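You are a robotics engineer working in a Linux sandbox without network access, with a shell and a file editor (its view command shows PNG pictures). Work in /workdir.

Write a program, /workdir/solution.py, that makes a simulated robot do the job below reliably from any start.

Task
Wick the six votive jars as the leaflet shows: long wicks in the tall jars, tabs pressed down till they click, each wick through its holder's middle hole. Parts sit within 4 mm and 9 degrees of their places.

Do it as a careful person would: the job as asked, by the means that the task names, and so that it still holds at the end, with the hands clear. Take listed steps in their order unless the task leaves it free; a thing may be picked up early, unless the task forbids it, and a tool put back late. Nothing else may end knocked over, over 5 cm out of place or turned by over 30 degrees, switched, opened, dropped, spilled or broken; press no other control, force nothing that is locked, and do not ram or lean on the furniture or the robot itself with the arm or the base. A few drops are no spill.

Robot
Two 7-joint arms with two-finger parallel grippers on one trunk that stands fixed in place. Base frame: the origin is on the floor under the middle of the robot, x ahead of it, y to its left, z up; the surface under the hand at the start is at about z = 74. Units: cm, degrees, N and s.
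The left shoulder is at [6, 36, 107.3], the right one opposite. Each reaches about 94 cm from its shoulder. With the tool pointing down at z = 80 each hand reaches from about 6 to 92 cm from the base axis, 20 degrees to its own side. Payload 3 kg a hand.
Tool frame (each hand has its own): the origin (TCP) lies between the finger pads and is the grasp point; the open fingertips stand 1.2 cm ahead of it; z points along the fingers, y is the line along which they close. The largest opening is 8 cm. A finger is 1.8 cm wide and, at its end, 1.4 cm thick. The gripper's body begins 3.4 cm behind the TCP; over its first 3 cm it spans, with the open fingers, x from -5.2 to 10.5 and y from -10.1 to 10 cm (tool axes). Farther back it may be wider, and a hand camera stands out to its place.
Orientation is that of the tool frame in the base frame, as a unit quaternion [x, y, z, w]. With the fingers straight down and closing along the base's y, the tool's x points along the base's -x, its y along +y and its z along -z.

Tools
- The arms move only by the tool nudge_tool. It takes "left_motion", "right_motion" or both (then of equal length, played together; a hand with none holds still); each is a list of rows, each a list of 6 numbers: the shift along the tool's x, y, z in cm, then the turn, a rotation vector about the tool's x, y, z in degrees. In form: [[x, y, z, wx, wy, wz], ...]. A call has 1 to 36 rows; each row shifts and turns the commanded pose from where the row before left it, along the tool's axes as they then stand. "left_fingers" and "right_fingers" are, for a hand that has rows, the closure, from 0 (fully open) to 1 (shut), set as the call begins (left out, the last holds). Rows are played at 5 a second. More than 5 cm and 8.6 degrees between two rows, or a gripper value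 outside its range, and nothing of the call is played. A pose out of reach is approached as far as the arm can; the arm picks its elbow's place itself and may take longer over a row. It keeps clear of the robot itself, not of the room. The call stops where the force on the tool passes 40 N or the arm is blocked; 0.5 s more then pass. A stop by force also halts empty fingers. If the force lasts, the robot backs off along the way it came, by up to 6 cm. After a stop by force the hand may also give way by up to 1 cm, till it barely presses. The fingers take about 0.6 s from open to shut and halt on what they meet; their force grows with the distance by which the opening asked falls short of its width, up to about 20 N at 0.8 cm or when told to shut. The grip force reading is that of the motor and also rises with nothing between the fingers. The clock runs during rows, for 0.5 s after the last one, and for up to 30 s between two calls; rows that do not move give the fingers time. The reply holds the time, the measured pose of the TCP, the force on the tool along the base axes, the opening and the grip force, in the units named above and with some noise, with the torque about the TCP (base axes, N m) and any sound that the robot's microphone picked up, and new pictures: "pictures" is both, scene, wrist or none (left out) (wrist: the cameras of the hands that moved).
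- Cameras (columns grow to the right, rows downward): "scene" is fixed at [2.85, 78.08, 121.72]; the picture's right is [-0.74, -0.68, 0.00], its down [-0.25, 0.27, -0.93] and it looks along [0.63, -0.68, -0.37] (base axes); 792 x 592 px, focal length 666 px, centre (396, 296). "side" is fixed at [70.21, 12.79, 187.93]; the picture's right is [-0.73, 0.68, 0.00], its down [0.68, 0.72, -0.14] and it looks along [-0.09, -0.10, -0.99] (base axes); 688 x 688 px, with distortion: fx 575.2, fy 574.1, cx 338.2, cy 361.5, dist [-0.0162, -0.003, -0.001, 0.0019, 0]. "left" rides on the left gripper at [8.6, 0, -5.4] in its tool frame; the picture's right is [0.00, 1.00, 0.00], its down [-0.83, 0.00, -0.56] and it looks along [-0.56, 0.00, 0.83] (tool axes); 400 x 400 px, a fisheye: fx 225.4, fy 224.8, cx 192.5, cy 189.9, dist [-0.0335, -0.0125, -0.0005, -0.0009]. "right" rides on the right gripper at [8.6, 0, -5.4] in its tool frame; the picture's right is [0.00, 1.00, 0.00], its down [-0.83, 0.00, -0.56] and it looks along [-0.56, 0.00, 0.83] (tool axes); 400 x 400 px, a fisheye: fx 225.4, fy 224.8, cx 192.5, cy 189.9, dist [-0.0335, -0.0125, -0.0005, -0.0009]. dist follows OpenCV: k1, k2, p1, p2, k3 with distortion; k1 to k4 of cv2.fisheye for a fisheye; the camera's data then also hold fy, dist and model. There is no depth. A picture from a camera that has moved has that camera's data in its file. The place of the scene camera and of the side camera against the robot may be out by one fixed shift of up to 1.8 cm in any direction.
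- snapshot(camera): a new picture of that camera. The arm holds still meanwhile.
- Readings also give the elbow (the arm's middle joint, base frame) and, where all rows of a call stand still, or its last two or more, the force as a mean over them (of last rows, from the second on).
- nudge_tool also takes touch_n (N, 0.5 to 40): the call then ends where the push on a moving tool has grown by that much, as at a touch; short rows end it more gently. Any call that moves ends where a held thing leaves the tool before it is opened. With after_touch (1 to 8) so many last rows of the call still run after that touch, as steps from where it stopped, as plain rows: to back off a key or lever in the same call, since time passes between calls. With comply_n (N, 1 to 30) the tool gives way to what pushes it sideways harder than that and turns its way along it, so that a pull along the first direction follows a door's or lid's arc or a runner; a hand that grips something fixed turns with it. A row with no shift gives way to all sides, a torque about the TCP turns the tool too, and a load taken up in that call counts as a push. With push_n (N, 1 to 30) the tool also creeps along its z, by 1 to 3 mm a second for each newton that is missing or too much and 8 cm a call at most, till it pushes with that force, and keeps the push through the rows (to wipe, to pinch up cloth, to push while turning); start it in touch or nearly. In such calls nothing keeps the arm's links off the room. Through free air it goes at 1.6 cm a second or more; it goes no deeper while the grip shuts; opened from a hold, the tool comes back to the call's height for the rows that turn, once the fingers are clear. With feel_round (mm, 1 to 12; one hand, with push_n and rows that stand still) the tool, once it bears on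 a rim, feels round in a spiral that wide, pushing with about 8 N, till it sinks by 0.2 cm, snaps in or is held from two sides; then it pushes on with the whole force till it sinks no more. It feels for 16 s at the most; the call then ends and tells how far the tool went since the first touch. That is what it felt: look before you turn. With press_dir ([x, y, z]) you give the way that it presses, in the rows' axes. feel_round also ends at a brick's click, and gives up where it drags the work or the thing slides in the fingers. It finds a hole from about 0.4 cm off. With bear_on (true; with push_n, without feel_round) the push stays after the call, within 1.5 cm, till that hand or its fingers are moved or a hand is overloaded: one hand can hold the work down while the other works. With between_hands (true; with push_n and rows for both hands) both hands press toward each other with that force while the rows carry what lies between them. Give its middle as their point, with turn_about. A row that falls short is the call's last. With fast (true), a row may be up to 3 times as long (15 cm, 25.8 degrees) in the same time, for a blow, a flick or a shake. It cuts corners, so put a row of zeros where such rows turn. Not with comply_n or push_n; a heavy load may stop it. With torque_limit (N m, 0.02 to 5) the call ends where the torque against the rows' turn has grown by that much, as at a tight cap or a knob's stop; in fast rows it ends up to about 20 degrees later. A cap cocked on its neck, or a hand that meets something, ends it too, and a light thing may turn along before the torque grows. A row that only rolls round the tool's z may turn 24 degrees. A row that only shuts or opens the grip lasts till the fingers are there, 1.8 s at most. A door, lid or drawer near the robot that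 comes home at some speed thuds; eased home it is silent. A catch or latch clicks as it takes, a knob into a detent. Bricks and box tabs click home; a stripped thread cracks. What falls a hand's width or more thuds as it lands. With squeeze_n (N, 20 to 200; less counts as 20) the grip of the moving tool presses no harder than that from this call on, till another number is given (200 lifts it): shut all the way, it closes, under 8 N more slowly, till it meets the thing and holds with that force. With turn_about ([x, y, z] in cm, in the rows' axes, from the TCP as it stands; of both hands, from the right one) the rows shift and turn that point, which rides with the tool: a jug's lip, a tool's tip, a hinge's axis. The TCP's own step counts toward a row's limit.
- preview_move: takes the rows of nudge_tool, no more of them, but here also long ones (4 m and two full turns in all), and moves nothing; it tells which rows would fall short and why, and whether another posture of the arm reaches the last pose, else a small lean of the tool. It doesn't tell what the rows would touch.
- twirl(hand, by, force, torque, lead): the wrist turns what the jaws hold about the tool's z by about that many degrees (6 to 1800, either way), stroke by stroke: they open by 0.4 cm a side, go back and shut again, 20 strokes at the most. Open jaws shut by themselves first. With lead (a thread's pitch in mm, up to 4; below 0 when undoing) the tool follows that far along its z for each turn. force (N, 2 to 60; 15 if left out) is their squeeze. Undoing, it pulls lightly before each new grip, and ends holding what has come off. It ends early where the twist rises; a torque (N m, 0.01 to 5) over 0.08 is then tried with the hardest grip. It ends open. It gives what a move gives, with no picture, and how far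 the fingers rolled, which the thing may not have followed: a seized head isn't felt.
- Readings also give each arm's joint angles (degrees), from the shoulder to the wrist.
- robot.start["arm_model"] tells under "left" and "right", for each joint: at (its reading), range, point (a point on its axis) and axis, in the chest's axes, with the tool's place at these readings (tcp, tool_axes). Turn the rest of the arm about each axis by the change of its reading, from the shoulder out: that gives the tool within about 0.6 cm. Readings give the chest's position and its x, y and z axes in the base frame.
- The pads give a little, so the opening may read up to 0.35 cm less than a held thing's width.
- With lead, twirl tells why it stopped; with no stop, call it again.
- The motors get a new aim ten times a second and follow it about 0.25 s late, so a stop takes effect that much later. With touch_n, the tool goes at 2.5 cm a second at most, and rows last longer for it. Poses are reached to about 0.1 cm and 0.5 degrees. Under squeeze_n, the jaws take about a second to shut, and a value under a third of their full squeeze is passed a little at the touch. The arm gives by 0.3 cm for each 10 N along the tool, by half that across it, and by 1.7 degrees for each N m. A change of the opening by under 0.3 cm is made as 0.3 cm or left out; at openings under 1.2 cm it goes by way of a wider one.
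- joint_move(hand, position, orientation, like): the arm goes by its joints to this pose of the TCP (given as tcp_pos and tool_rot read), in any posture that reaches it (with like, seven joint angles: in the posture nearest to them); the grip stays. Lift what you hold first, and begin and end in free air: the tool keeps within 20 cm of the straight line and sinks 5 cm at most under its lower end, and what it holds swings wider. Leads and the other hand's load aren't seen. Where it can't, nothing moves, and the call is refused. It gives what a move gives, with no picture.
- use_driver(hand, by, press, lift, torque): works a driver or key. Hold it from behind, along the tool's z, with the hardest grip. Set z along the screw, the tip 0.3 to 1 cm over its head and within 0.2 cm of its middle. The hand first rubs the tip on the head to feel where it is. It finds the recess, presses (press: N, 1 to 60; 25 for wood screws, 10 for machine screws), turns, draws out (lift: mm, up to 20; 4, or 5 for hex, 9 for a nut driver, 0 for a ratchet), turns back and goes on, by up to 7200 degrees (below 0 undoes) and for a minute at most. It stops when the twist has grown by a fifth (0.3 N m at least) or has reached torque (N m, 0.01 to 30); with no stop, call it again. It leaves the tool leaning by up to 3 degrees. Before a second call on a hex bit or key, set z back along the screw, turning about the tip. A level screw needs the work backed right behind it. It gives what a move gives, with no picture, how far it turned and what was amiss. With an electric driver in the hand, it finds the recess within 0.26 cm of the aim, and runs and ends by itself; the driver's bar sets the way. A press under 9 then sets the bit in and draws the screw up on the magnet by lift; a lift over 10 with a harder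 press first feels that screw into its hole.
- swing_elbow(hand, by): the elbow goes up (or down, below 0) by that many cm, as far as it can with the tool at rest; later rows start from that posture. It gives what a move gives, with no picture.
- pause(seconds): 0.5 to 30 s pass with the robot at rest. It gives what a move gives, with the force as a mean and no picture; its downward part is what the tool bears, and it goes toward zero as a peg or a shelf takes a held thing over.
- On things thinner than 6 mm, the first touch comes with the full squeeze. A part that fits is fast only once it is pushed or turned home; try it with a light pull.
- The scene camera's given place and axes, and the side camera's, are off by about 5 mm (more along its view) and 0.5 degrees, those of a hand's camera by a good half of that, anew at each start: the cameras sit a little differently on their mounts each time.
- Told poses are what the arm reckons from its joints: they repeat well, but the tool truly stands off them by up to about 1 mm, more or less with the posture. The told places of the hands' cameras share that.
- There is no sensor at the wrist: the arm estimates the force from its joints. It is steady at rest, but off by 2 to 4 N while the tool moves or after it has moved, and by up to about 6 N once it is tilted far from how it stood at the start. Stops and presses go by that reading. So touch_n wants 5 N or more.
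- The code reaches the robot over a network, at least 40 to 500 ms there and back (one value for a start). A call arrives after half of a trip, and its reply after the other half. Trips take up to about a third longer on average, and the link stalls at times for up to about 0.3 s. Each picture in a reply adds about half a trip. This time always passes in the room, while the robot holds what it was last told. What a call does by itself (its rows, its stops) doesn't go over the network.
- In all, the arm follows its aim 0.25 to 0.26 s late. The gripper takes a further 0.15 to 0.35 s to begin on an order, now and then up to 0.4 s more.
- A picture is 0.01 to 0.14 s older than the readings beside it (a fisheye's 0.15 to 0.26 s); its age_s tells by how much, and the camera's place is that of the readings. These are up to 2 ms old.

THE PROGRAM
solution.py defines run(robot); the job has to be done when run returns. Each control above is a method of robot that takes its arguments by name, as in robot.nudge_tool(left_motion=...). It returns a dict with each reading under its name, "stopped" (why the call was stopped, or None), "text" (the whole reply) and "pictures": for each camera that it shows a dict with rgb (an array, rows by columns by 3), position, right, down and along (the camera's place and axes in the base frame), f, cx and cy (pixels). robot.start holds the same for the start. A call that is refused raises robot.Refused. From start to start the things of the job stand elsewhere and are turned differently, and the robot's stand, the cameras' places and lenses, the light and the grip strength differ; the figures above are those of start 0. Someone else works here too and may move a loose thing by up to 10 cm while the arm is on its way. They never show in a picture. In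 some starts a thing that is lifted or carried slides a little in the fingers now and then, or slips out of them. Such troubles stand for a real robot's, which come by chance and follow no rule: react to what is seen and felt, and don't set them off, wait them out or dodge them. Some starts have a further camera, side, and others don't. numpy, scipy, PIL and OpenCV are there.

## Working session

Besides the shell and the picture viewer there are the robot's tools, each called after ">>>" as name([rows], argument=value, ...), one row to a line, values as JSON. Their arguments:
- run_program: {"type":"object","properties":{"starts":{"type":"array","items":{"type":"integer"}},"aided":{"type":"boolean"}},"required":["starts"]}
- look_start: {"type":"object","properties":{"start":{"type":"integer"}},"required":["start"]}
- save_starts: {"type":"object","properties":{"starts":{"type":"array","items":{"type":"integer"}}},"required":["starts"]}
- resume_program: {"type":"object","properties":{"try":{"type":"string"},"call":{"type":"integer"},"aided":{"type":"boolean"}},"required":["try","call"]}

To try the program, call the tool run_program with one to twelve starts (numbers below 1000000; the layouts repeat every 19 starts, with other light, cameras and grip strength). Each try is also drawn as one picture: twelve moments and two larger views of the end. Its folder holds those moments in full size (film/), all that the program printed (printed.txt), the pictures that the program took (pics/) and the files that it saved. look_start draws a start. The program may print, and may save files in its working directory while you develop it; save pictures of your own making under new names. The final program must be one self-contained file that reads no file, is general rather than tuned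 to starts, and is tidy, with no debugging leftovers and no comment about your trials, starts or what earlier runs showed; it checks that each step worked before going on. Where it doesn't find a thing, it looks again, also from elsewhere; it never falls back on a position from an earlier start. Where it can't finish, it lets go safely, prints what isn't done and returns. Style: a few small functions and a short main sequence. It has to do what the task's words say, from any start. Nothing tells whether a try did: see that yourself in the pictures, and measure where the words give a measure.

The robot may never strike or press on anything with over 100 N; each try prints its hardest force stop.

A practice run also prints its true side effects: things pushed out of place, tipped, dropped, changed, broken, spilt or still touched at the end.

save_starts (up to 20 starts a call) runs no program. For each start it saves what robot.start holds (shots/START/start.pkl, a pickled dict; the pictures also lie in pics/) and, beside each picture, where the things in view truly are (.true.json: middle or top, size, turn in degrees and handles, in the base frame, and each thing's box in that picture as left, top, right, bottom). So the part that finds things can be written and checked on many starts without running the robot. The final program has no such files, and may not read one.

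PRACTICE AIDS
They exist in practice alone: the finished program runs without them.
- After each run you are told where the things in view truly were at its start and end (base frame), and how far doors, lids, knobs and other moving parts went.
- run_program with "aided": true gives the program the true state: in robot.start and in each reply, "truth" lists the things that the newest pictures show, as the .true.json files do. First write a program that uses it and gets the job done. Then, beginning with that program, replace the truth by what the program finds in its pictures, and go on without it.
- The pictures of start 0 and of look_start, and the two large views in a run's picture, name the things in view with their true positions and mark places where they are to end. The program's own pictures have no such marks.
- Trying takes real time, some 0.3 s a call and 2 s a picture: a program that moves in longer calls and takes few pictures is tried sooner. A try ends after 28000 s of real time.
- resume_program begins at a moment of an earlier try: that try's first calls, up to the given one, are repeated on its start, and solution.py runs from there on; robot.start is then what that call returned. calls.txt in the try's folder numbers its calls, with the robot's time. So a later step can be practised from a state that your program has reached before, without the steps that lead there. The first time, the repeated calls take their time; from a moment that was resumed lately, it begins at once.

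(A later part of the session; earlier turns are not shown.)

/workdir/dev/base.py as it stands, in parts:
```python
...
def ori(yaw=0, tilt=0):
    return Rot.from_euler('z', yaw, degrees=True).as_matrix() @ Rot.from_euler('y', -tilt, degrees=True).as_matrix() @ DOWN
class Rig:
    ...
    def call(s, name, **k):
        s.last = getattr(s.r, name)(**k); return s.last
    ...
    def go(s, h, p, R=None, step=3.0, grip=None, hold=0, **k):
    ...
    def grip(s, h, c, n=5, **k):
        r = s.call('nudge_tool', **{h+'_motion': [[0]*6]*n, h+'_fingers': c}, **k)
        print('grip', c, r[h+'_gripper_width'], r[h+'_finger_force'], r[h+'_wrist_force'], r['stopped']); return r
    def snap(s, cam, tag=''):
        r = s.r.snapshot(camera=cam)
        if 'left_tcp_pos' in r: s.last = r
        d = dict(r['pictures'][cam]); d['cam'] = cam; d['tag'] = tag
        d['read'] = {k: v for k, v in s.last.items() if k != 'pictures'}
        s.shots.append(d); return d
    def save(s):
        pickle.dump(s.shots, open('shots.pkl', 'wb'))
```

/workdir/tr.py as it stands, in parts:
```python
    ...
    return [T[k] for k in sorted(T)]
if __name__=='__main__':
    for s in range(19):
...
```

>>> run_program(starts=[0], aided=true)

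```text
start 0: the program ran to its end; ended at 62 s after 42 calls; force stops 0; side effects: none; picture: runs/002_start0/film.png
truly, at the start (base frame, cm): pouring board middle [61.1, 7.4, 75.1], turned 8.0 degrees; tall votive jar middle [78.5, 30.0, 77.9], turned 34.0 degrees; small wick holder middle [55.7, -15.7, 76.5], turned 22.0 degrees; tall votive jar middle [81.9, 49.4, 77.9], turned 106.0 degrees; small wick holder middle [57.3, -19.7, 76.5], turned 22.0 degrees; tall votive jar middle [61.6, 27.4, 77.9], turned -28.0 degrees; small wick holder middle [58.9, -23.7, 76.5], turned 22.0 degrees; short votive jar middle [68.2, 51.4, 76.7], turned 51.0 degrees; small wick holder middle [60.6, -27.6, 76.5], turned 22.0 degrees; short votive jar middle [71.2, 39.5, 76.7], turned 2.0 degrees; small wick holder middle [62.2, -31.6, 76.5], turned 22.0 degrees; short votive jar middle [51.4, 27.8, 76.7], turned -93.0 degrees; small wick holder middle [63.8, -35.6, 76.5], turned 22.0 degrees; long wick middle [78.1, -13.1, 79.7], turned 81.0 degrees; long wick middle [77.4, -17.1, 79.7], turned 81.0 degrees; long wick middle [76.8, -21.0, 79.7], turned 81.0 degrees
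truly, at the end (base frame, cm): pouring board middle [61.1, 7.4, 75.1], turned 8.0 degrees; tall votive jar middle [78.5, 30.0, 77.9], turned 34.0 degrees; small wick holder middle [55.7, -15.7, 76.5], turned 22.0 degrees; tall votive jar middle [81.9, 49.4, 77.9], turned 106.0 degrees; small wick holder middle [57.3, -19.7, 76.5], turned 22.0 degrees; tall votive jar middle [61.6, 27.4, 77.9], turned -28.0 degrees; small wick holder middle [58.9, -23.7, 76.5], turned 22.0 degrees; short votive jar middle [68.2, 51.4, 76.7], turned 51.0 degrees; small wick holder middle [60.6, -27.6, 76.5], turned 22.0 degrees; short votive jar middle [71.2, 39.5, 76.7], turned 2.0 degrees; small wick holder middle [62.2, -31.6, 76.5], turned 22.0 degrees; short votive jar middle [51.4, 27.8, 76.7], turned -93.0 degrees; small wick holder middle [63.8, -35.6, 76.5], turned 22.0 degrees; long wick middle [78.1, -13.1, 79.7], turned 81.0 degrees; long wick middle [77.3, -21.5, 76.3], turned -1.0 degrees; long wick middle [76.8, -21.0, 79.7], turned 81.0 degrees
23  0.  ] F [-0.6, -0.2, 2.3] w 8.0 ff 0.1 stop None extra []
57.2 go right [ 76.8 -21.   84.5] err [0.08 0.03 0.06] [-0.02 -0.23  0.17] F [-1.1, -0.3, 1.6] w 8.0 ff 0.1 stop None extra []
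59.7 go right [ 76.8 -21.   92. ] err [-0.05 -0.03 -0.06] [0.   0.23 0.  ] F [-0.6, -0.3, 0.5] w 8.0 ff 0.1 stop None extra []
[{'name': 'pouring board', 'centre': [61.1, 7.4, 75.1], 'size': [30.0, 20.0, 2.2], 'yaw': 8.0, 'tilt': 0, 'foot_top_z': [74.0, 76.2]}, {'name': 'tall votive jar', 'centre': [78.5, 30.0, 77.9], 'size': [5.8, 5.8, 7.8], 'yaw': 34.0, 'tilt': 0, 'foot_top_z': [74.0, 81.8]}, {'name': 'small wick holder', 'centre': [55.7, -15.7, 76.5], 'size': [8.9, 2.4, 0.9], 'yaw': 22.0, 'tilt': 0, 'foot_top_z': [76.0, 76.9]}, {'name': 'tall votive jar', 'centre': [81.9, 49.4, 77.9], 'size': [5.8, 5.8, 7.8], 'yaw': 106.0, 'tilt': 0, 'foot_top_z': [74.0, 81.8]}, {'name': 'small wick holder', 'centre': [57.3, -19.7, 76.5], 'size': [8.9, 2.4, 0.9], 'yaw': 22.0, 'tilt': 0, 'foot_top_z': [76.0, 76.9]}, {'name': 'tall votive jar', 'centre': [61.6, 27.4, 77.9], 'size': [5.8, 5.8, 7.8], 'yaw': -28.0, 'tilt': 0, 'foot_top_z': [74.0, 81.8]}, {'name': 'small wick holder', 'centre': [58.9, -23.7, 76.5], 'size': [8.9, 2.4, 0.9], 'yaw': 22.0, 'tilt': 0, 'foot_top_z': [76.0, 76.9]}, {'name': 'short votive jar', 'centre': [68.2, 51.4, 76.7], 'size': [5.8, 5.8, 5.4], 'yaw': 51.0, 'tilt': 0, 'foot_top_z': [74.0, 79.4]}, {'name': 'small wick holder', 'centre': [60.6, -27.6, 76.5], 'size': [8.9, 2.4, 0.9], 'yaw': 22.0, 'tilt': 0, 'foot_top_z': [76.0, 76.9]}, {'name': 'short votive jar', 'centre': [71.2, 39.5, 76.7], 'size': [5.8, 5.8, 5.4], 'yaw': 2.0, 'tilt': 0, 'foot_top_z': [74.0, 79.4]}, {'name': 'small wick holder', 'centre': [62.2, -31.6, 76.5], 'size': [8.9, 2.4, 0.9], 'yaw': 22.0, 'tilt': 0, 'foot_top_z': [76.0, 76.9]}, {'name': 'short votive jar', 'centre': [51.4, 27.8, 76.7], 'size': [5.8, 5.8, 5.4], 'yaw': -93.0, 'tilt': 0, 'foot_top_z': [74.0, 79.4]}, {'name': 'small wick holder',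 'centre': [63.8, -35.6, 76.5], 'size': [8.9, 2.4, 0.9], 'yaw': 22.0, 'tilt': 0, 'foot_top_z': [76.0, 76.9]}, {'name': 'long wick', 'centre': [78.1, -13.1, 79.7], 'size': [1.5, 1.5, 9.5], 'yaw': 81.0, 'tilt': 0, 'foot_top_z': [75.0, 84.5]}, {'name': 'long wick', 'centre': [77.3, -21.5, 76.3], 'size': [1.5, 1.5, 9.5], 'yaw': -1.0, 'tilt': 90, 'foot_top_z': [75.4, 77.3]}, {'name': 'long wick', 'centre': [76.8, -21.0, 79.7], 'size': [1.5, 1.5, 9.5], 'yaw': 81.0, 'tilt': 0, 'foot_top_z': [75.0, 84.5]}]
```

```bash
cd /workdir; ls -R runs | head -70; cut -c1-260 runs/002_start0/printed.txt; cat runs/002_start0/calls.txt | cut -c1-200 | head -20
```

```text
runs:
002_start0

runs/002_start0:
calls.txt
film
film.png
pics
printed.txt
shots.pkl
solution.py

runs/002_start0/film:
00_0s.png
01_7s.png
02_13s.png
03_21s.png
04_27s.png
05_33s.png
06_38s.png
07_45s.png
08_51s.png
09_56s.png
10_60s.png
11_62s.png

runs/002_start0/pics:
000_left.json
000_left.png
000_right.json
000_right.png
000_scene.json
000_scene.png
000_side.json
000_side.png
002_left.json
002_left.png
004_left.json
004_left.png
007_left.json
007_left.png
008_side.json
008_side.png
010_left.json
010_left.png
011_side.json
011_side.png
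014_left.json
014_left.png
015_side.json
015_side.png
017_left.json
017_left.png
020_left.json
020_left.png
022_left.json
022_left.png
025_left.json
025_left.png
029_right.json
029_right.png
031_right.json
031_right.png
034_right.json
034_right.png
036_right.json
036_right.png
039_right.json
039_right.png
043_right.json
[{'name': 'pouring board', 'centre': [61.1, 7.4, 75.1], 'size': [30.0, 20.0, 2.2], 'yaw': 8.0, 'tilt': 0, 'foot_top_z': [74.0, 76.2]}, {'name': 'tall votive jar', 'centre': [78.5, 30.0, 77.9], 'size': [5.8, 5.8, 7.8], 'yaw': 34.0, 'tilt': 0, 'foot_top_z': [74.
1.6 go left [ 68  13 100] err [ 0.   -0.05  0.02] [0. 0. 0.] F [0.2, -0.2, 1.2] w 8.0 ff 0.0 stop None extra []
clock: 1.6
left_tcp_pos: [68.0, 12.95, 100.02]
left_tool_rot: [0.0, 1.0, 0.0, 0.0]
left_wrist_force: [0.2, -0.2, 1.2]
left_ft_torque: [0.0, 0.03, 0.04]
left_gripper_width: 8.0
left_finger_force: 0.0
left_joint angles: [18.3, 23.2, 2.4, 97.2, -1.1, 59.5, 21.1]
left_elbow: [24.91, 29.4, 133.1]
right_tcp_pos: [45.79, -38.7, 103.0]
right_tool_rot: [0.001, 1.0, 0.001, 0.001]
right_wrist_force: [0.4, -0.3, -0.2]
right_ft_torque: [0.05, 0.03, 0.03]
right_gripper_width: 8.0
right_finger_force: 0.0
right_joint angles: [-5.9, -23.2, 1.9, 149.3, 1.0, 53.8, -4.6]
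right_elbow: [1.2, -35.2, 139.6]
left joints allow a turn about the tool's z of: [260.0, -100.0]
chest position: [0.02, -0.01, 107.3]
chest axes: [[1.0, 0.0, -0.0001], [0.0, 1.0, 0.0], [0.0001, 0.0, 1.0]]
dict_keys(['stopped', 'text', 'clock', 'left_tcp_pos', 'left_tool_rot', 'left_wrist_force', 'left_ft_torque', 'left_gripper_width', 'left_finger_force', 'left_joint angles', 'left_elbow', 'right_tcp_pos', 'right_tool_rot', 'right_wrist_force', 'right_ft_torque
3.8 go left [ 70  13 104] err [-0.04  0.    0.05] [ 0.11 -0.13 -0.01] F [-1.8, 0.5, 1.8] w 8.0 ff 0.1 stop None extra []
6.6 go left [ 78   3 101] err [ 0.02  0.11 -0.07] [0.   0.55 0.  ] F [-2.2, 0.4, -0.7] w 8.0 ff 0.0 stop None extra []
9.8 go left [ 78  12 101] err [-0.02 -0.23 -0.03] [-0.19 -0.39 -0.27] F [-1.3, -1.8, 0.4] w 8.0 ff 0.1 stop None extra []
13.2 go left [ 78  21 101] err [0.   0.1  0.03] [ 0.23 -0.04  0.04] F [-2.0, 0.3, 0.8] w 8.0 ff 0.1 stop None extra []
17.3 go left [66.   7.4 92. ] err [ 0.06 -0.02  0.08] [-0.06  0.07  0.25] F [-0.4, 0.5, 0.2] w 8.0 ff 0.0 stop None extra []
20.9 go left [60 20 95] err [ 0.02 -0.06 -0.1 ] [0.11 0.   0.11] F [-0.3, 1.2, 0.2] w 8.0 ff 0.0 stop None extra []
24.2 go left [61.6 27.4 86. ] err [ 0.05  0.   -0.02] [-0.23 -0.23  0.  ] F [-1.2, -0.2, 0.5] w 8.0 ff 0.1 stop None extra []
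26.9 go left [51.4 27.8 86. ] err [-0.01 -0.02  0.09] [-0.23  0.    0.  ] F [0.8, -0.6, 1.1] w 8.0 ff 0.0 stop None extra []
30.2 go left [ 45  40 105] err [ 0.04 -0.02  0.08] [ 0.11  0.34 -0.11] F [0.8, 1.0, -1.3] w 8.0 ff 0.0 stop None extra []
32.8 go right [ 60.6 -27.6  92. ] err [ 0.07 -0.01  0.01] [-0.11 -0.02  0.15] F [-0.6, -1.1, 2.7] w 8.0 ff 0.1 stop None extra []
35.6 go right [ 60.6 -27.6  82. ] err [-0.07 -0.02  0.01] [-0.09 -0.13  0.15] F [1.1, 0.2, 1.2] w 8.0 ff 0.0 stop None extra []
37.9 go right [ 60.6 -27.6  78.5] err [-0.03 -0.01 -0.02] [ 0.29  0.29 -0.44] F [-1.1, 0.3, 0.8] w 8.0 ff 0.0 stop None extra []
40.7 go right [ 60.6 -27.6  81. ] err [-0.05  0.02  0.04] [-0.03 -0.26 -0.02] F [-2.4, -0.2, 0.6] w 8.0 ff 0.0 stop None extra []
45.3 go right [ 60.6 -27.6  81. ] err [-0.02  0.07  0.  ] [-0.09  0.06  0.17] F [0.1, -1.0, 0.6] w 8.0 ff 0.0 stop None extra []
50.5 go right [ 60.6 -27.6  90. ] err [0.01 0.04 0.02] [ 0.11  0.11 -0.11] F [-0.8, -0.9, 0.1] w 8.0 ff 0.1 stop None extra []
52.3 go right [ 70 -23  90] err [ 0.01 -0.03 -0.03] [ 0.    0.34 -0.11] F [-1.2, -0.7, -0.1] w 8.0 ff 0.1 stop None extra []
55.0 go right [ 76.8 -21.   88. ] err [-0.02  0.01  0.  ] [ 0.   -0.23  0.  ] F [-0.6, -0.2, 2.3] w 8.0 ff 0.1 stop None extra []
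57.2 go right [ 76.8 -21.   84.5] err [0.08 0.03 0.06] [-0.02 -0.23  0.17] F [-1.1, -0.3, 1.6] w 8.0 ff 0.1 stop None extra []
59.7 go right [ 76.8 -21.   92. ] err [-0.05 -0.03 -0.06] [0.   0.23 0.  ] F [-0.6, -0.3, 0.5] w 8.0 ff 0.1 stop None extra []
[{'name': 'pouring board', 'centre': [61.1, 7.4, 75.1], 'size': [30.0, 20.0, 2.2], 'yaw': 8.0, 'tilt': 0, 'foot_top_z': [74.0, 76.2]}, {'name': 'tall votive jar', 'centre': [78.5, 30.0, 77.9], 'size': [5.8, 5.8, 7.8], 'yaw': 34.0, 'tilt': 0, 'foot_top_z': [74.
1 1.6 s nudge_tool
2 2.1 s snapshot
3 3.8 s nudge_tool
4 4.3 s snapshot
5 6.6 s nudge_tool
6 7.2 s snapshot
7 8.0 s snapshot
8 9.8 s nudge_tool
9 10.4 s snapshot
10 11.1 s snapshot
11 13.2 s nudge_tool
12 13.7 s snapshot
13 14.5 s snapshot
14 17.3 s nudge_tool
15 17.9 s snapshot
16 20.9 s nudge_tool
17 21.4 s snapshot
18 24.2 s nudge_tool
19 24.8 s snapshot
20 26.9 s nudge_tool
```

View /workdir/runs/002_start0/film.png

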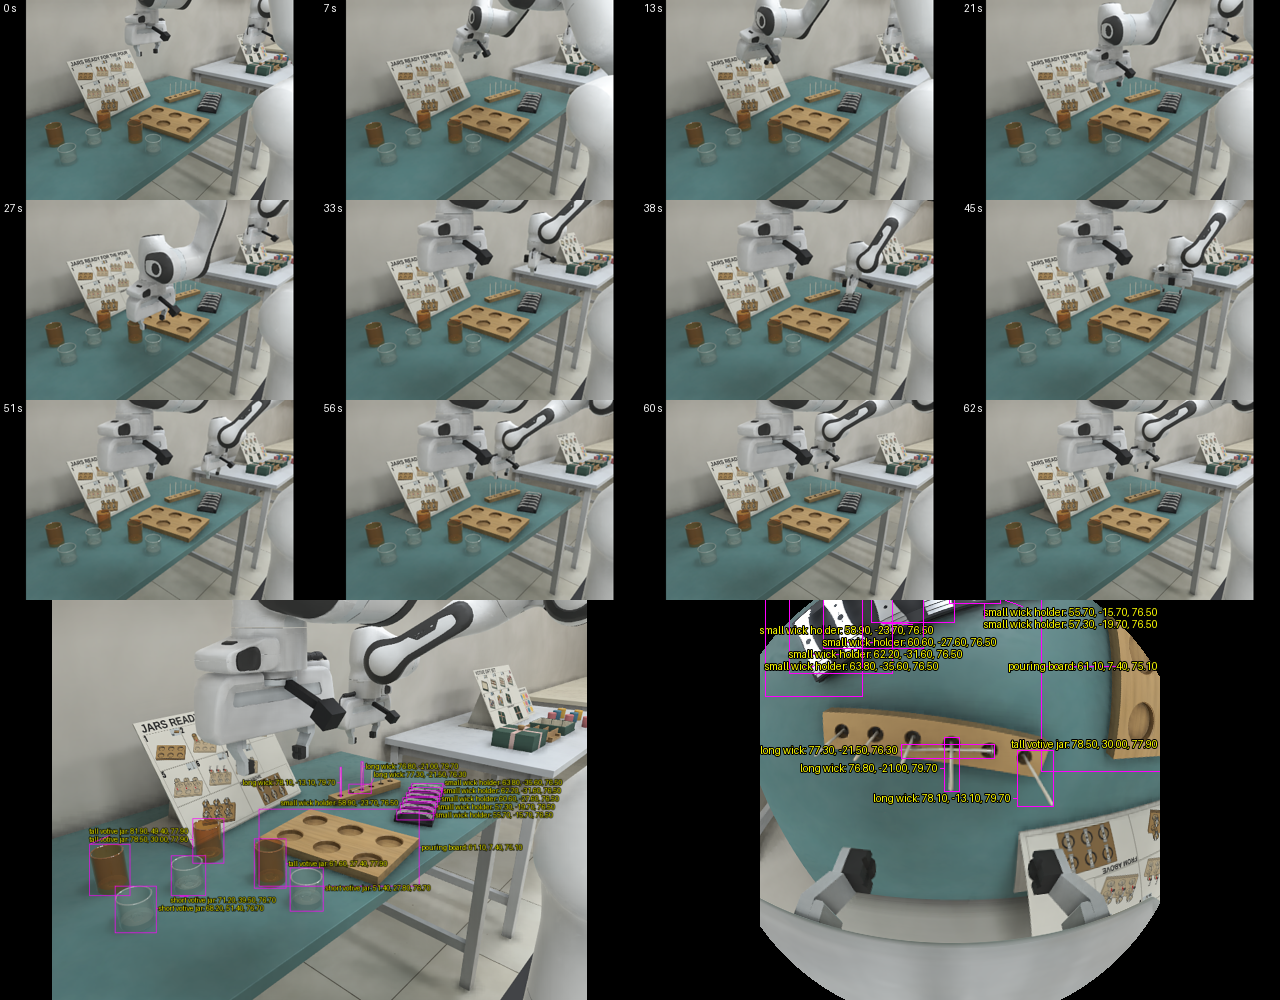

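```bash
cd /workdir; cat > dev/show.py <<'E'
import pickle,sys,cv2,numpy as np
def mont(ims,n,out,sc=1,labels=None):
    ims=[cv2.resize(np.ascontiguousarray(i[:,:,::-1]),None,fx=sc,fy=sc,interpolation=cv2.INTER_CUBIC) for i in ims]
    H=max(i.shape[0] for i in ims);W=max(i.shape[1] for i in ims)
    M=np.zeros((H*((len(ims)+n-1)//n),W*n,3),np.uint8)
    for j,i in enumerate(ims):
        if labels: cv2.putText(i,str(labels[j]),(5,18),0,.6,(0,0,255),2)
        M[j//n*H:j//n*H+i.shape[0],j%n*W:j%n*W+i.shape[1]]=i
    cv2.imwrite(out,M)
if __name__=='__main__':
    S=pickle.load(open(sys.argv[1]+'/shots.pkl','rb'))
    idx=eval(sys.argv[2])
    mont([S[i]['rgb'] for i in idx],int(sys.argv[3]),sys.argv[5] if len(sys.argv)>5 else 'pics/a.png',float(sys.argv[4]),[f"{i} {S[i]['tag']}" for i in idx])
E
python3 dev/show.py runs/002_start0 "[2,4,6,8,10,11]" 3 1.6 pics/a.png;python3 dev/show.py runs/002_start0 "[13,14,15,16,18,19]" 3 1.6 pics/b.png
```

```text
(no output)
```

View /workdir/pics/a.png

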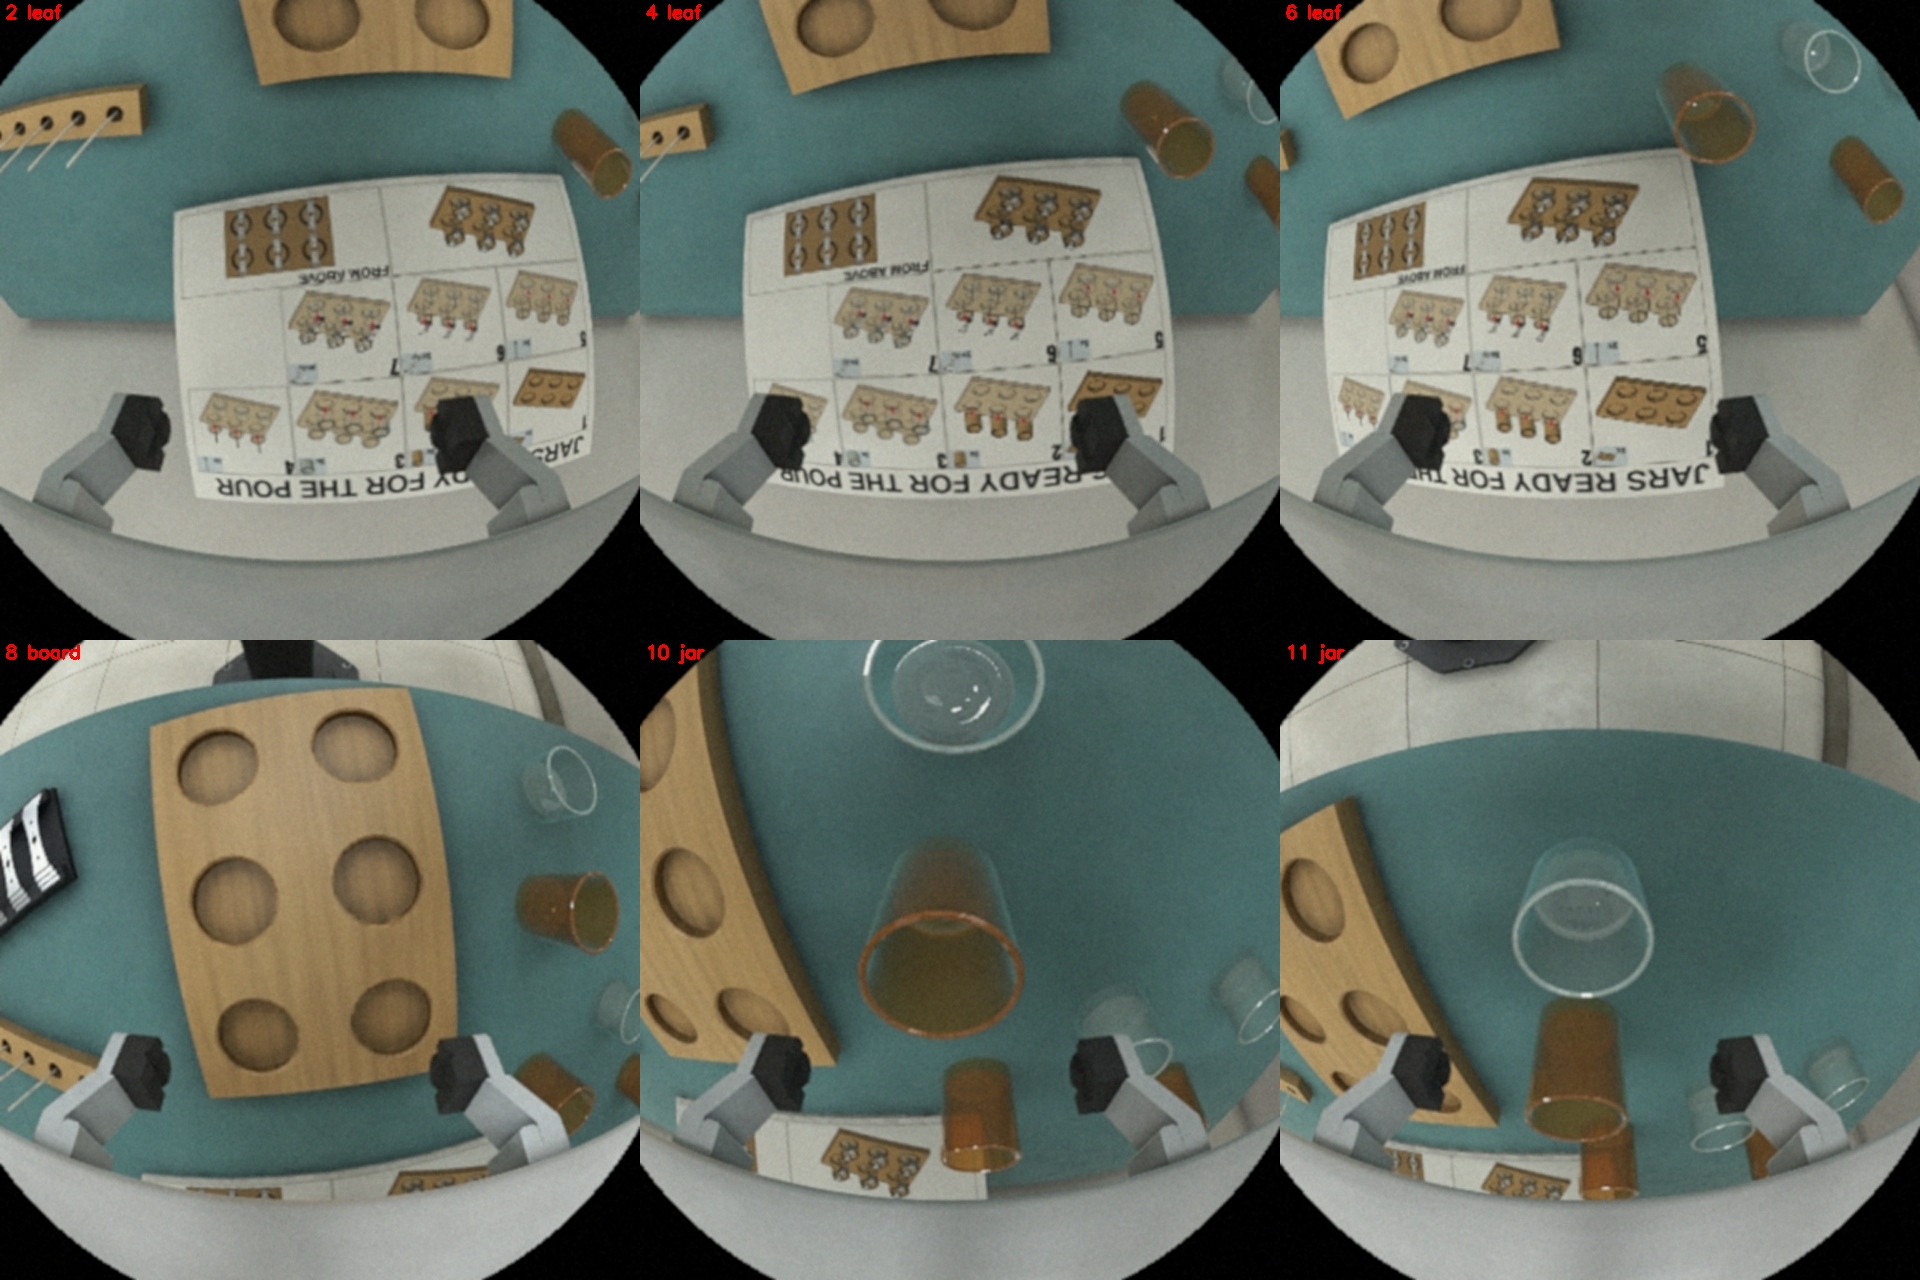

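View /workdir/pics/b.png

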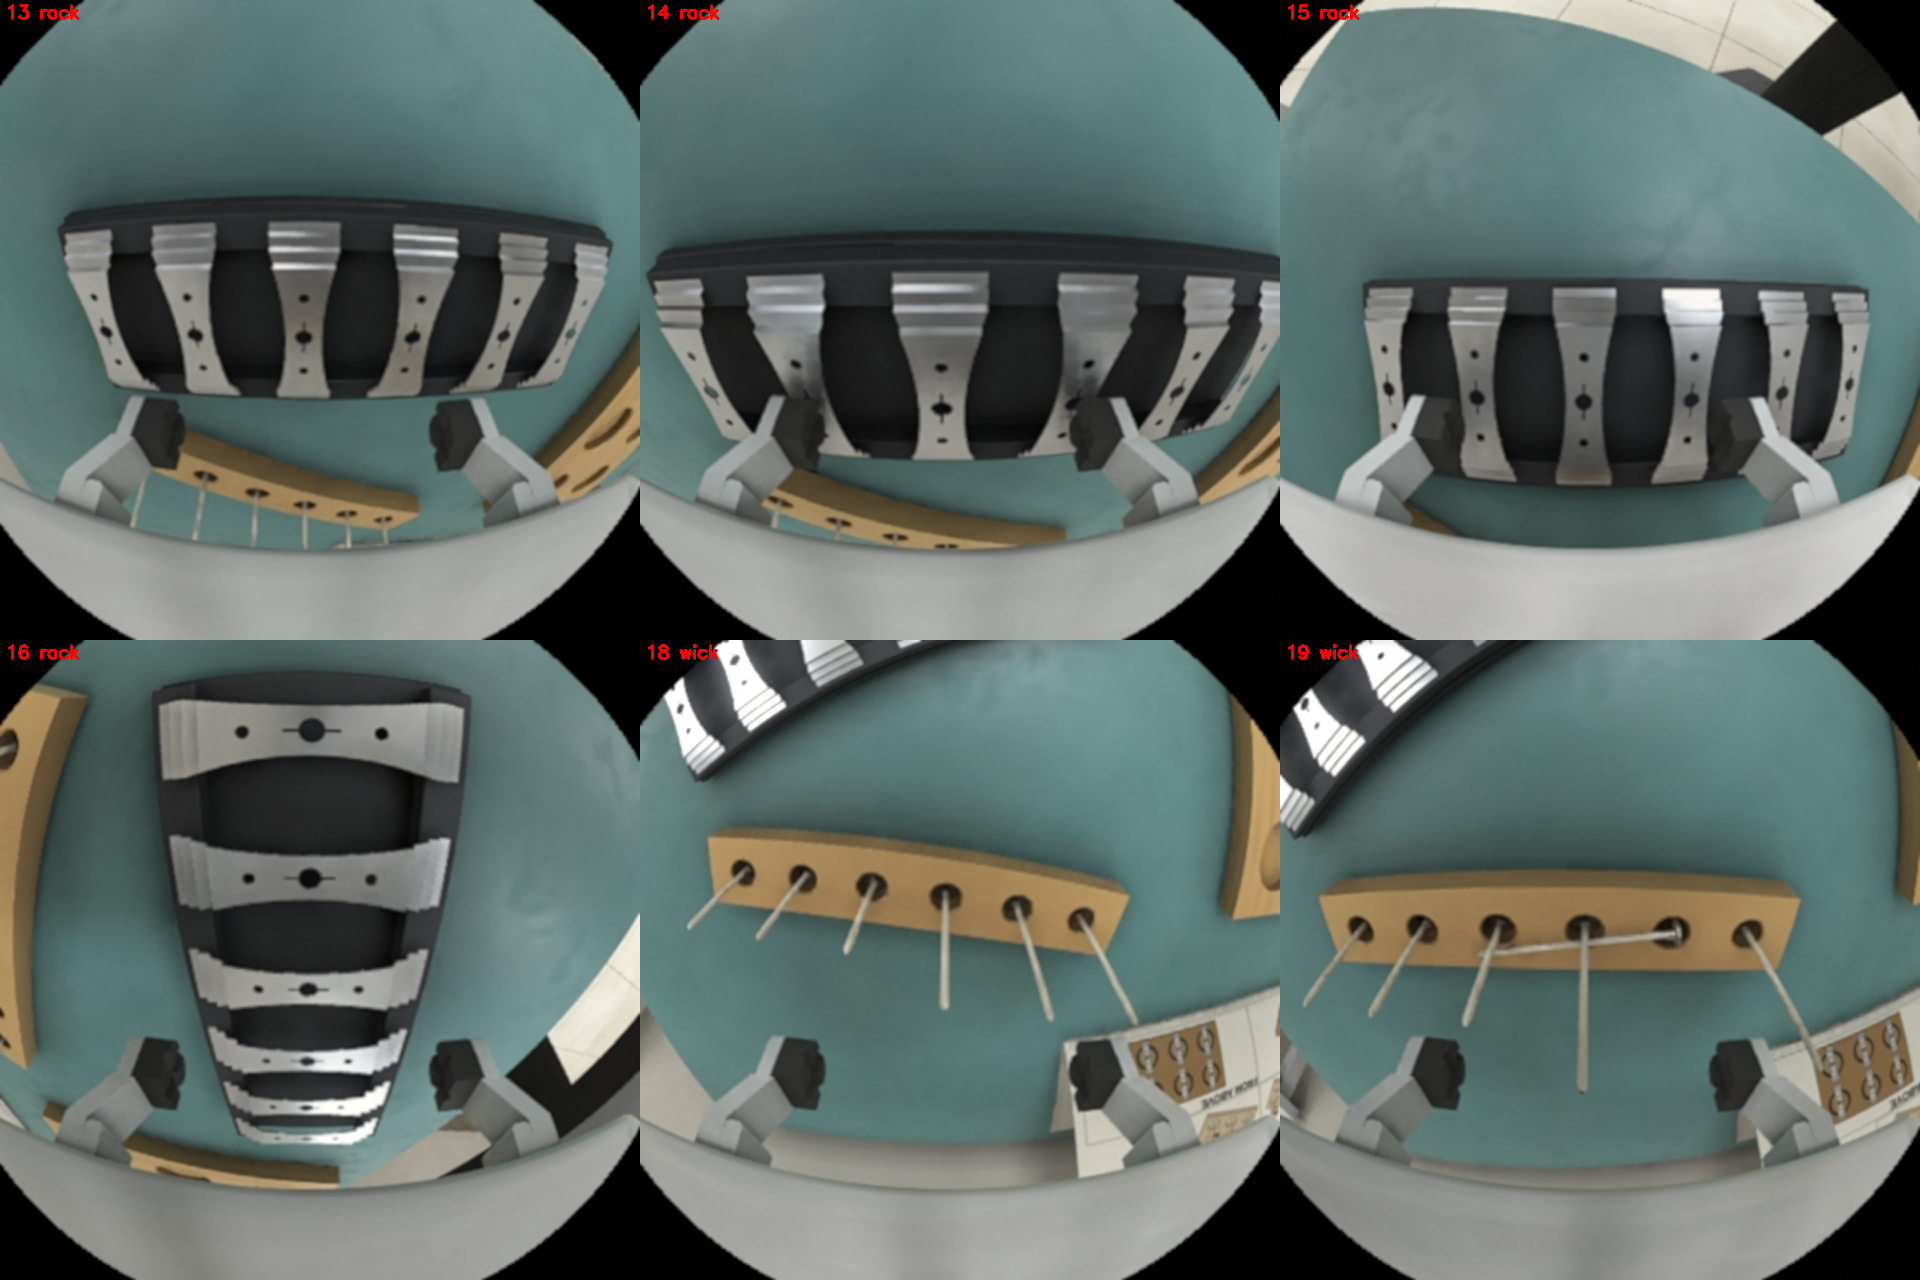

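```bash
cd /workdir; cat > dev/cam.py <<'E'
import numpy as np, cv2
def project(p, X):
    X=np.asarray(X,float)
    A=np.array([p['right'],p['down'],p['along']])
    q=(X-p['position'])@A.T
    fy=p.get('fy',p['f'])
    if p.get('model')=='fisheye':
        r=np.hypot(q[...,0],q[...,1])+1e-9; th=np.arctan2(r,q[...,2]); k=p['dist']; t2=th*th
        s=th*(1+t2*(k[0]+t2*(k[1]+t2*(k[2]+t2*k[3]))))/r
        s=np.where(th>1.25,1e3,s)
        x,y=q[...,0]*s,q[...,1]*s
    else:
        x,y=q[...,0]/q[...,2],q[...,1]/q[...,2]
        if p.get('model')=='radial':
            k1,k2,p1,p2,k3=p['dist']; r2=x*x+y*y; d=1+r2*(k1+r2*(k2+r2*k3))
            x,y=x*d+2*p1*x*y+p2*(r2+2*x*x),y*d+p1*(r2+2*y*y)+2*p2*x*y
    return np.stack([p['f']*x+p['cx'],fy*y+p['cy']],-1)
def ortho(p,c,ax,ay,w,h,res):
    u=(np.arange(int(w/res)+1)*res-w/2); v=(np.arange(int(h/res)+1)*res-h/2)
    X=np.array(c,float)+u[None,:,None]*np.array(ax)+v[:,None,None]*np.array(ay)
    m=project(p,X).astype(np.float32)
    return cv2.remap(p['rgb'],m[...,0],m[...,1],cv2.INTER_CUBIC)
def grid(im,res,step=1):
    im=im.copy();h,w=im.shape[:2]
    for k in range(-30,31):
        x=int(round((w-1)/2+k*step/res));y=int(round((h-1)/2+k*step/res))
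        if 0<=x<w: im[::4,x]=(255,0,0) if k else (0,255,0)
        if 0<=y<h: im[y,::4]=(255,0,0) if k else (0,255,0)
    return im
def axes(yaw):
    a=np.radians(yaw); return np.array([np.cos(a),np.sin(a),0]),np.array([np.sin(a),-np.cos(a),0])
E
cat > /tmp/t.py <<'E'
import sys; sys.path.insert(0,'/workdir/dev')
from cam import *; from show import mont; import pickle
S=pickle.load(open('runs/002_start0/shots.pkl','rb'))
ax,ay=axes(22)
ims=[grid(ortho(S[i],[62.2,-31.6,76.9],ax,ay,11,5,.0125),.0125) for i in (12,13,15,16)]
mont(ims,2,'pics/a.png')
ax,ay=axes(8)
ims=[grid(ortho(S[i],[61.1,7.4,76.2],ax,ay,34,24,.04),.04,5) for i in (8,9)]
ax,ay=axes(81)
ims+=[grid(ortho(S[i],[76.5,-23,76],ax,ay,34,8,.04),.04,2) for i in (17,18)]
mont(ims,2,'pics/b.png')
E
python3 /tmp/t.py
```

```text
(no output)
```

View /workdir/pics/a.png

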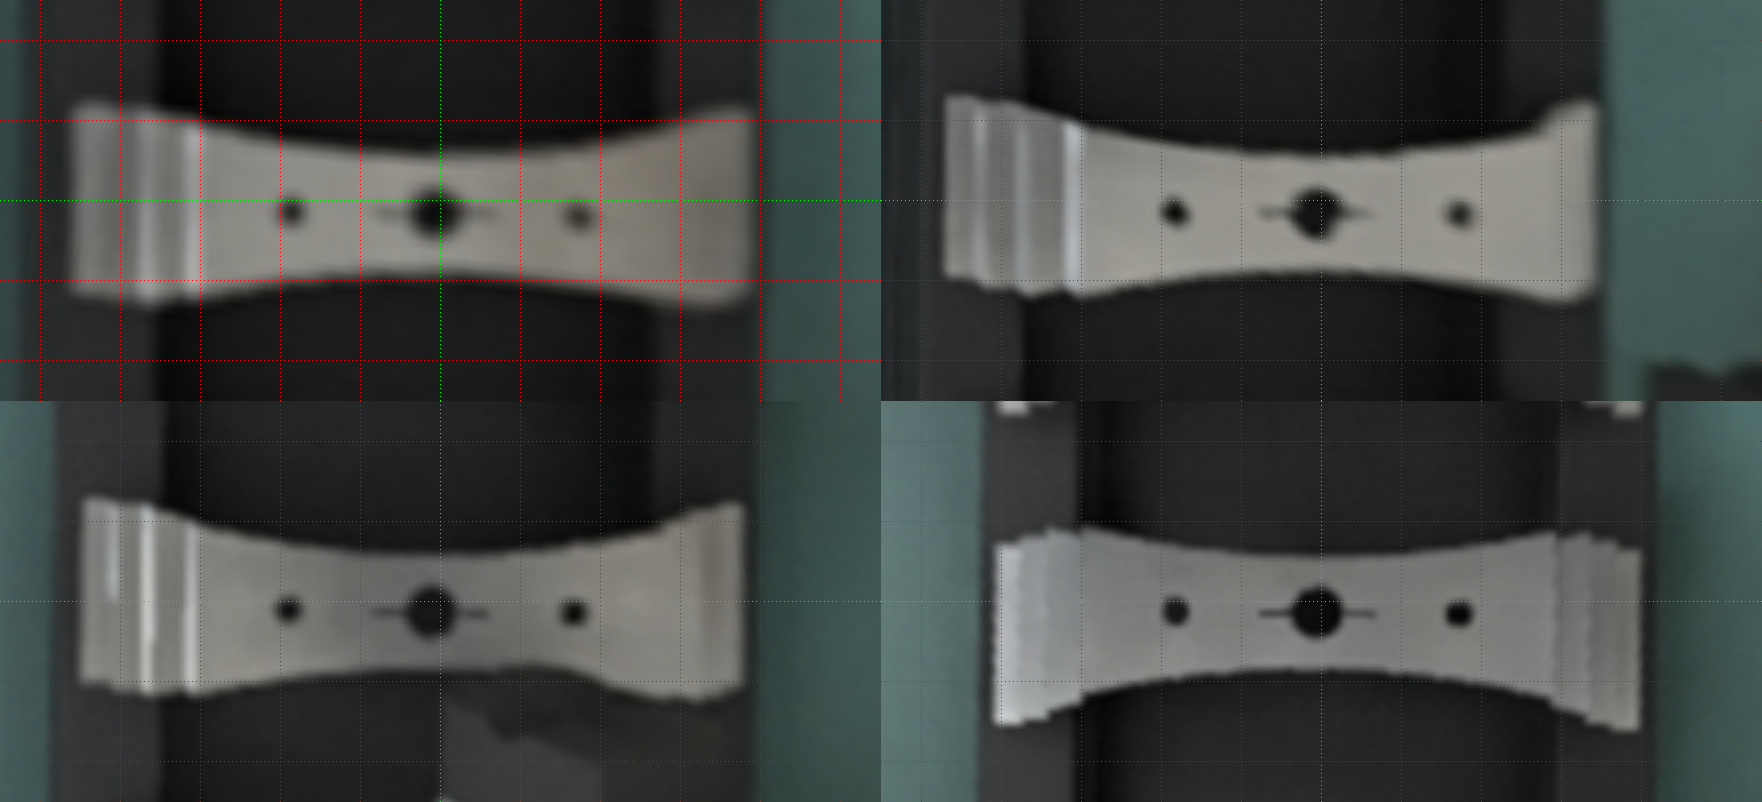

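View /workdir/pics/b.png

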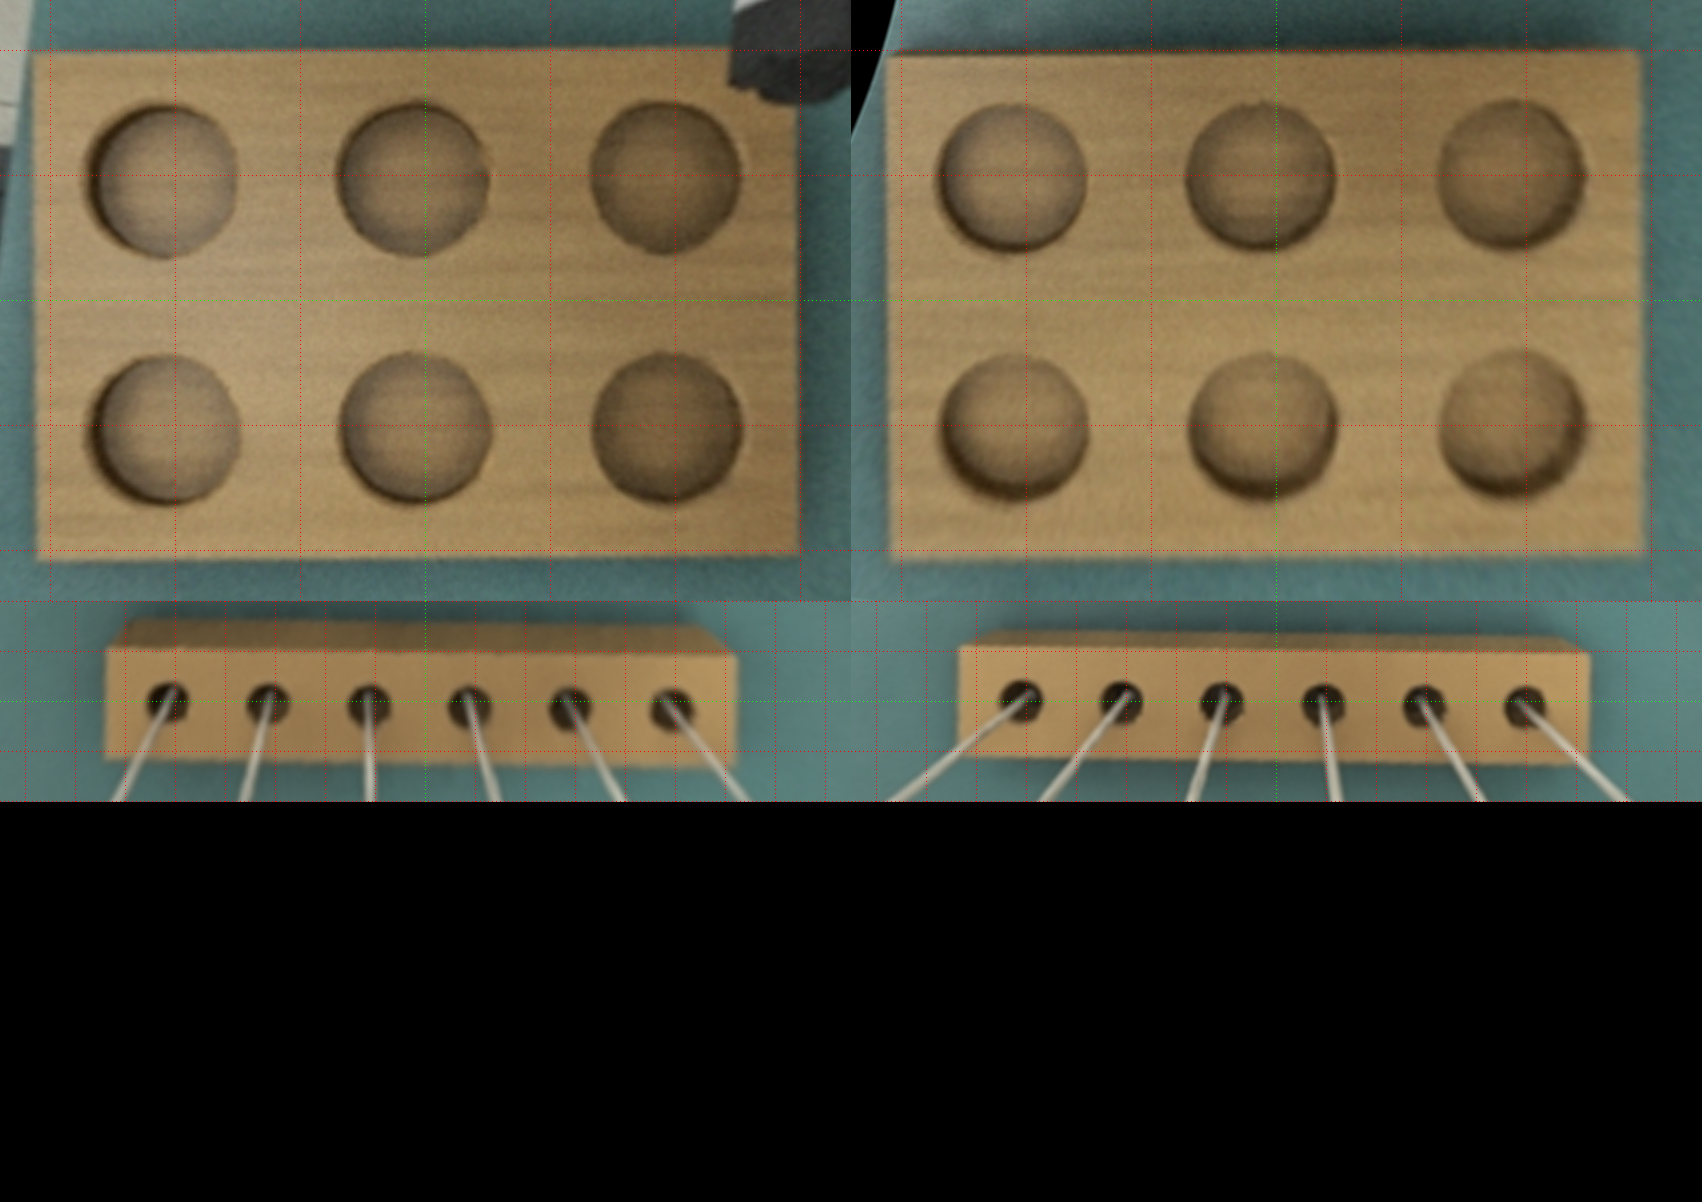

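```bash
cd /workdir; cat >> dev/base.py <<'E'
    def fine(s, h, p, R=None, n=2, **k):
        s.go(h, p, R, **k)
        for i in range(n): s.go(h, p, R)
def extra(r):
    return [l for l in r['text'].split('\n') if not l.startswith(('left_','right_','chest','clock'))]
def things(r, name):
    return [t for t in r['truth'] if name in t['name']]
E
cat > dev/e2.py <<'E'
def run(robot):
    g = Rig(robot); T = robot.start
    b = things(T,'board')[0]; a = np.radians(b['yaw']); u = np.array([np.cos(a),np.sin(a)]); v = np.array([-u[1],u[0]])
    c = np.array(b['centre'][:2])
    try:
        P = c - 5*v
        J = [61.6,27.4]
        g.go('left', [*J,90], ori(8)); g.fine('left', [*J,80.5], ori(8), 1)
        g.grip('left', 1); g.snap('left','held')
        g.go('left', [*J,92], ori(8)); g.snap('left','held')
        g.go('left', [*P,92], ori(8)); g.fine('left', [*P,83.5], ori(8)); g.snap('left','over')
        r = g.go('left', [*P,80], ori(8), step=0.3, touch_n=8); print(r['text'])
        g.grip('left', 0); g.snap('left','in')
        g.go('left', [*P,92], ori(8)); g.snap('left','in'); print(things(g.last,'tall'))
        g.go('left', [45,40,100], ori(0))
        W = [76.8,-21.0]
        g.go('right', [*W,92], ori(-9), grip=0.7); g.snap('right','w'); g.fine('right', [*W,84.3], ori(-9), 1); g.snap('right','w')
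        g.grip('right', 1); g.snap('right','wheld')
        g.go('right', [*W,96], ori(-9)); g.snap('right','wheld'); print(things(g.last,'wick')[-3:])
        g.go('right', [*P,96], ori(20)); g.snap('right','wover'); g.fine('right', [*P,87], ori(20),1); g.snap('right','win')
        r = g.go('right', [*P,83], ori(20), step=0.2, touch_n=5); print(r['text']); g.snap('right','wtouch')
        print(things(g.last,'long'))
        for f in (8,12,16,20,25):
            r = g.call('nudge_tool', right_motion=[[0]*6]*8, push_n=f); print(f, r['right_tcp_pos'], r['right_wrist_force'], r['stopped'], extra(r), [k for k in r if not k.startswith(('left','right'))])
            if 'click' in r['text']: break
        g.snap('right','wclick');print(things(g.last,'long'))
        g.grip('right', 0.75); g.go('right', [*P,95], ori(20)); g.snap('right','wdone');print(things(g.last,'long'))
        H = [55.7,-15.7]
        g.go('right', [*H,90], ori(22), grip=0.65); g.fine('right', [*H,77.3], ori(22), 1); g.snap('right','h')
        g.grip('right', 1); g.snap('right','hheld')
        g.go('right', [*H,92], ori(22)); g.snap('right','hheld'); print(things(g.last,'holder')[0])
        g.go('right', [*P,92], ori(98)); g.snap('right','hover'); print(things(g.last,'holder')[0])
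        g.fine('right', [*P,87], ori(98)); g.snap('right','hover')
        r = g.go('right', [*P,82], ori(98), step=0.2, touch_n=5); print(extra(r)); g.snap('right','hdown'); print(things(g.last,'holder')[0])
        g.grip('right', 0.72); g.snap('right','hopen'); g.go('right', [*P,90], ori(98)); g.snap('right','hdone'); g.snap('scene')
        print(things(g.last,'holder')[0], things(g.last,'long'), things(g.last,'tall'))
    finally:
        g.save()
E
cat dev/base.py dev/e2.py > solution.py
```

```text
(no output)
```

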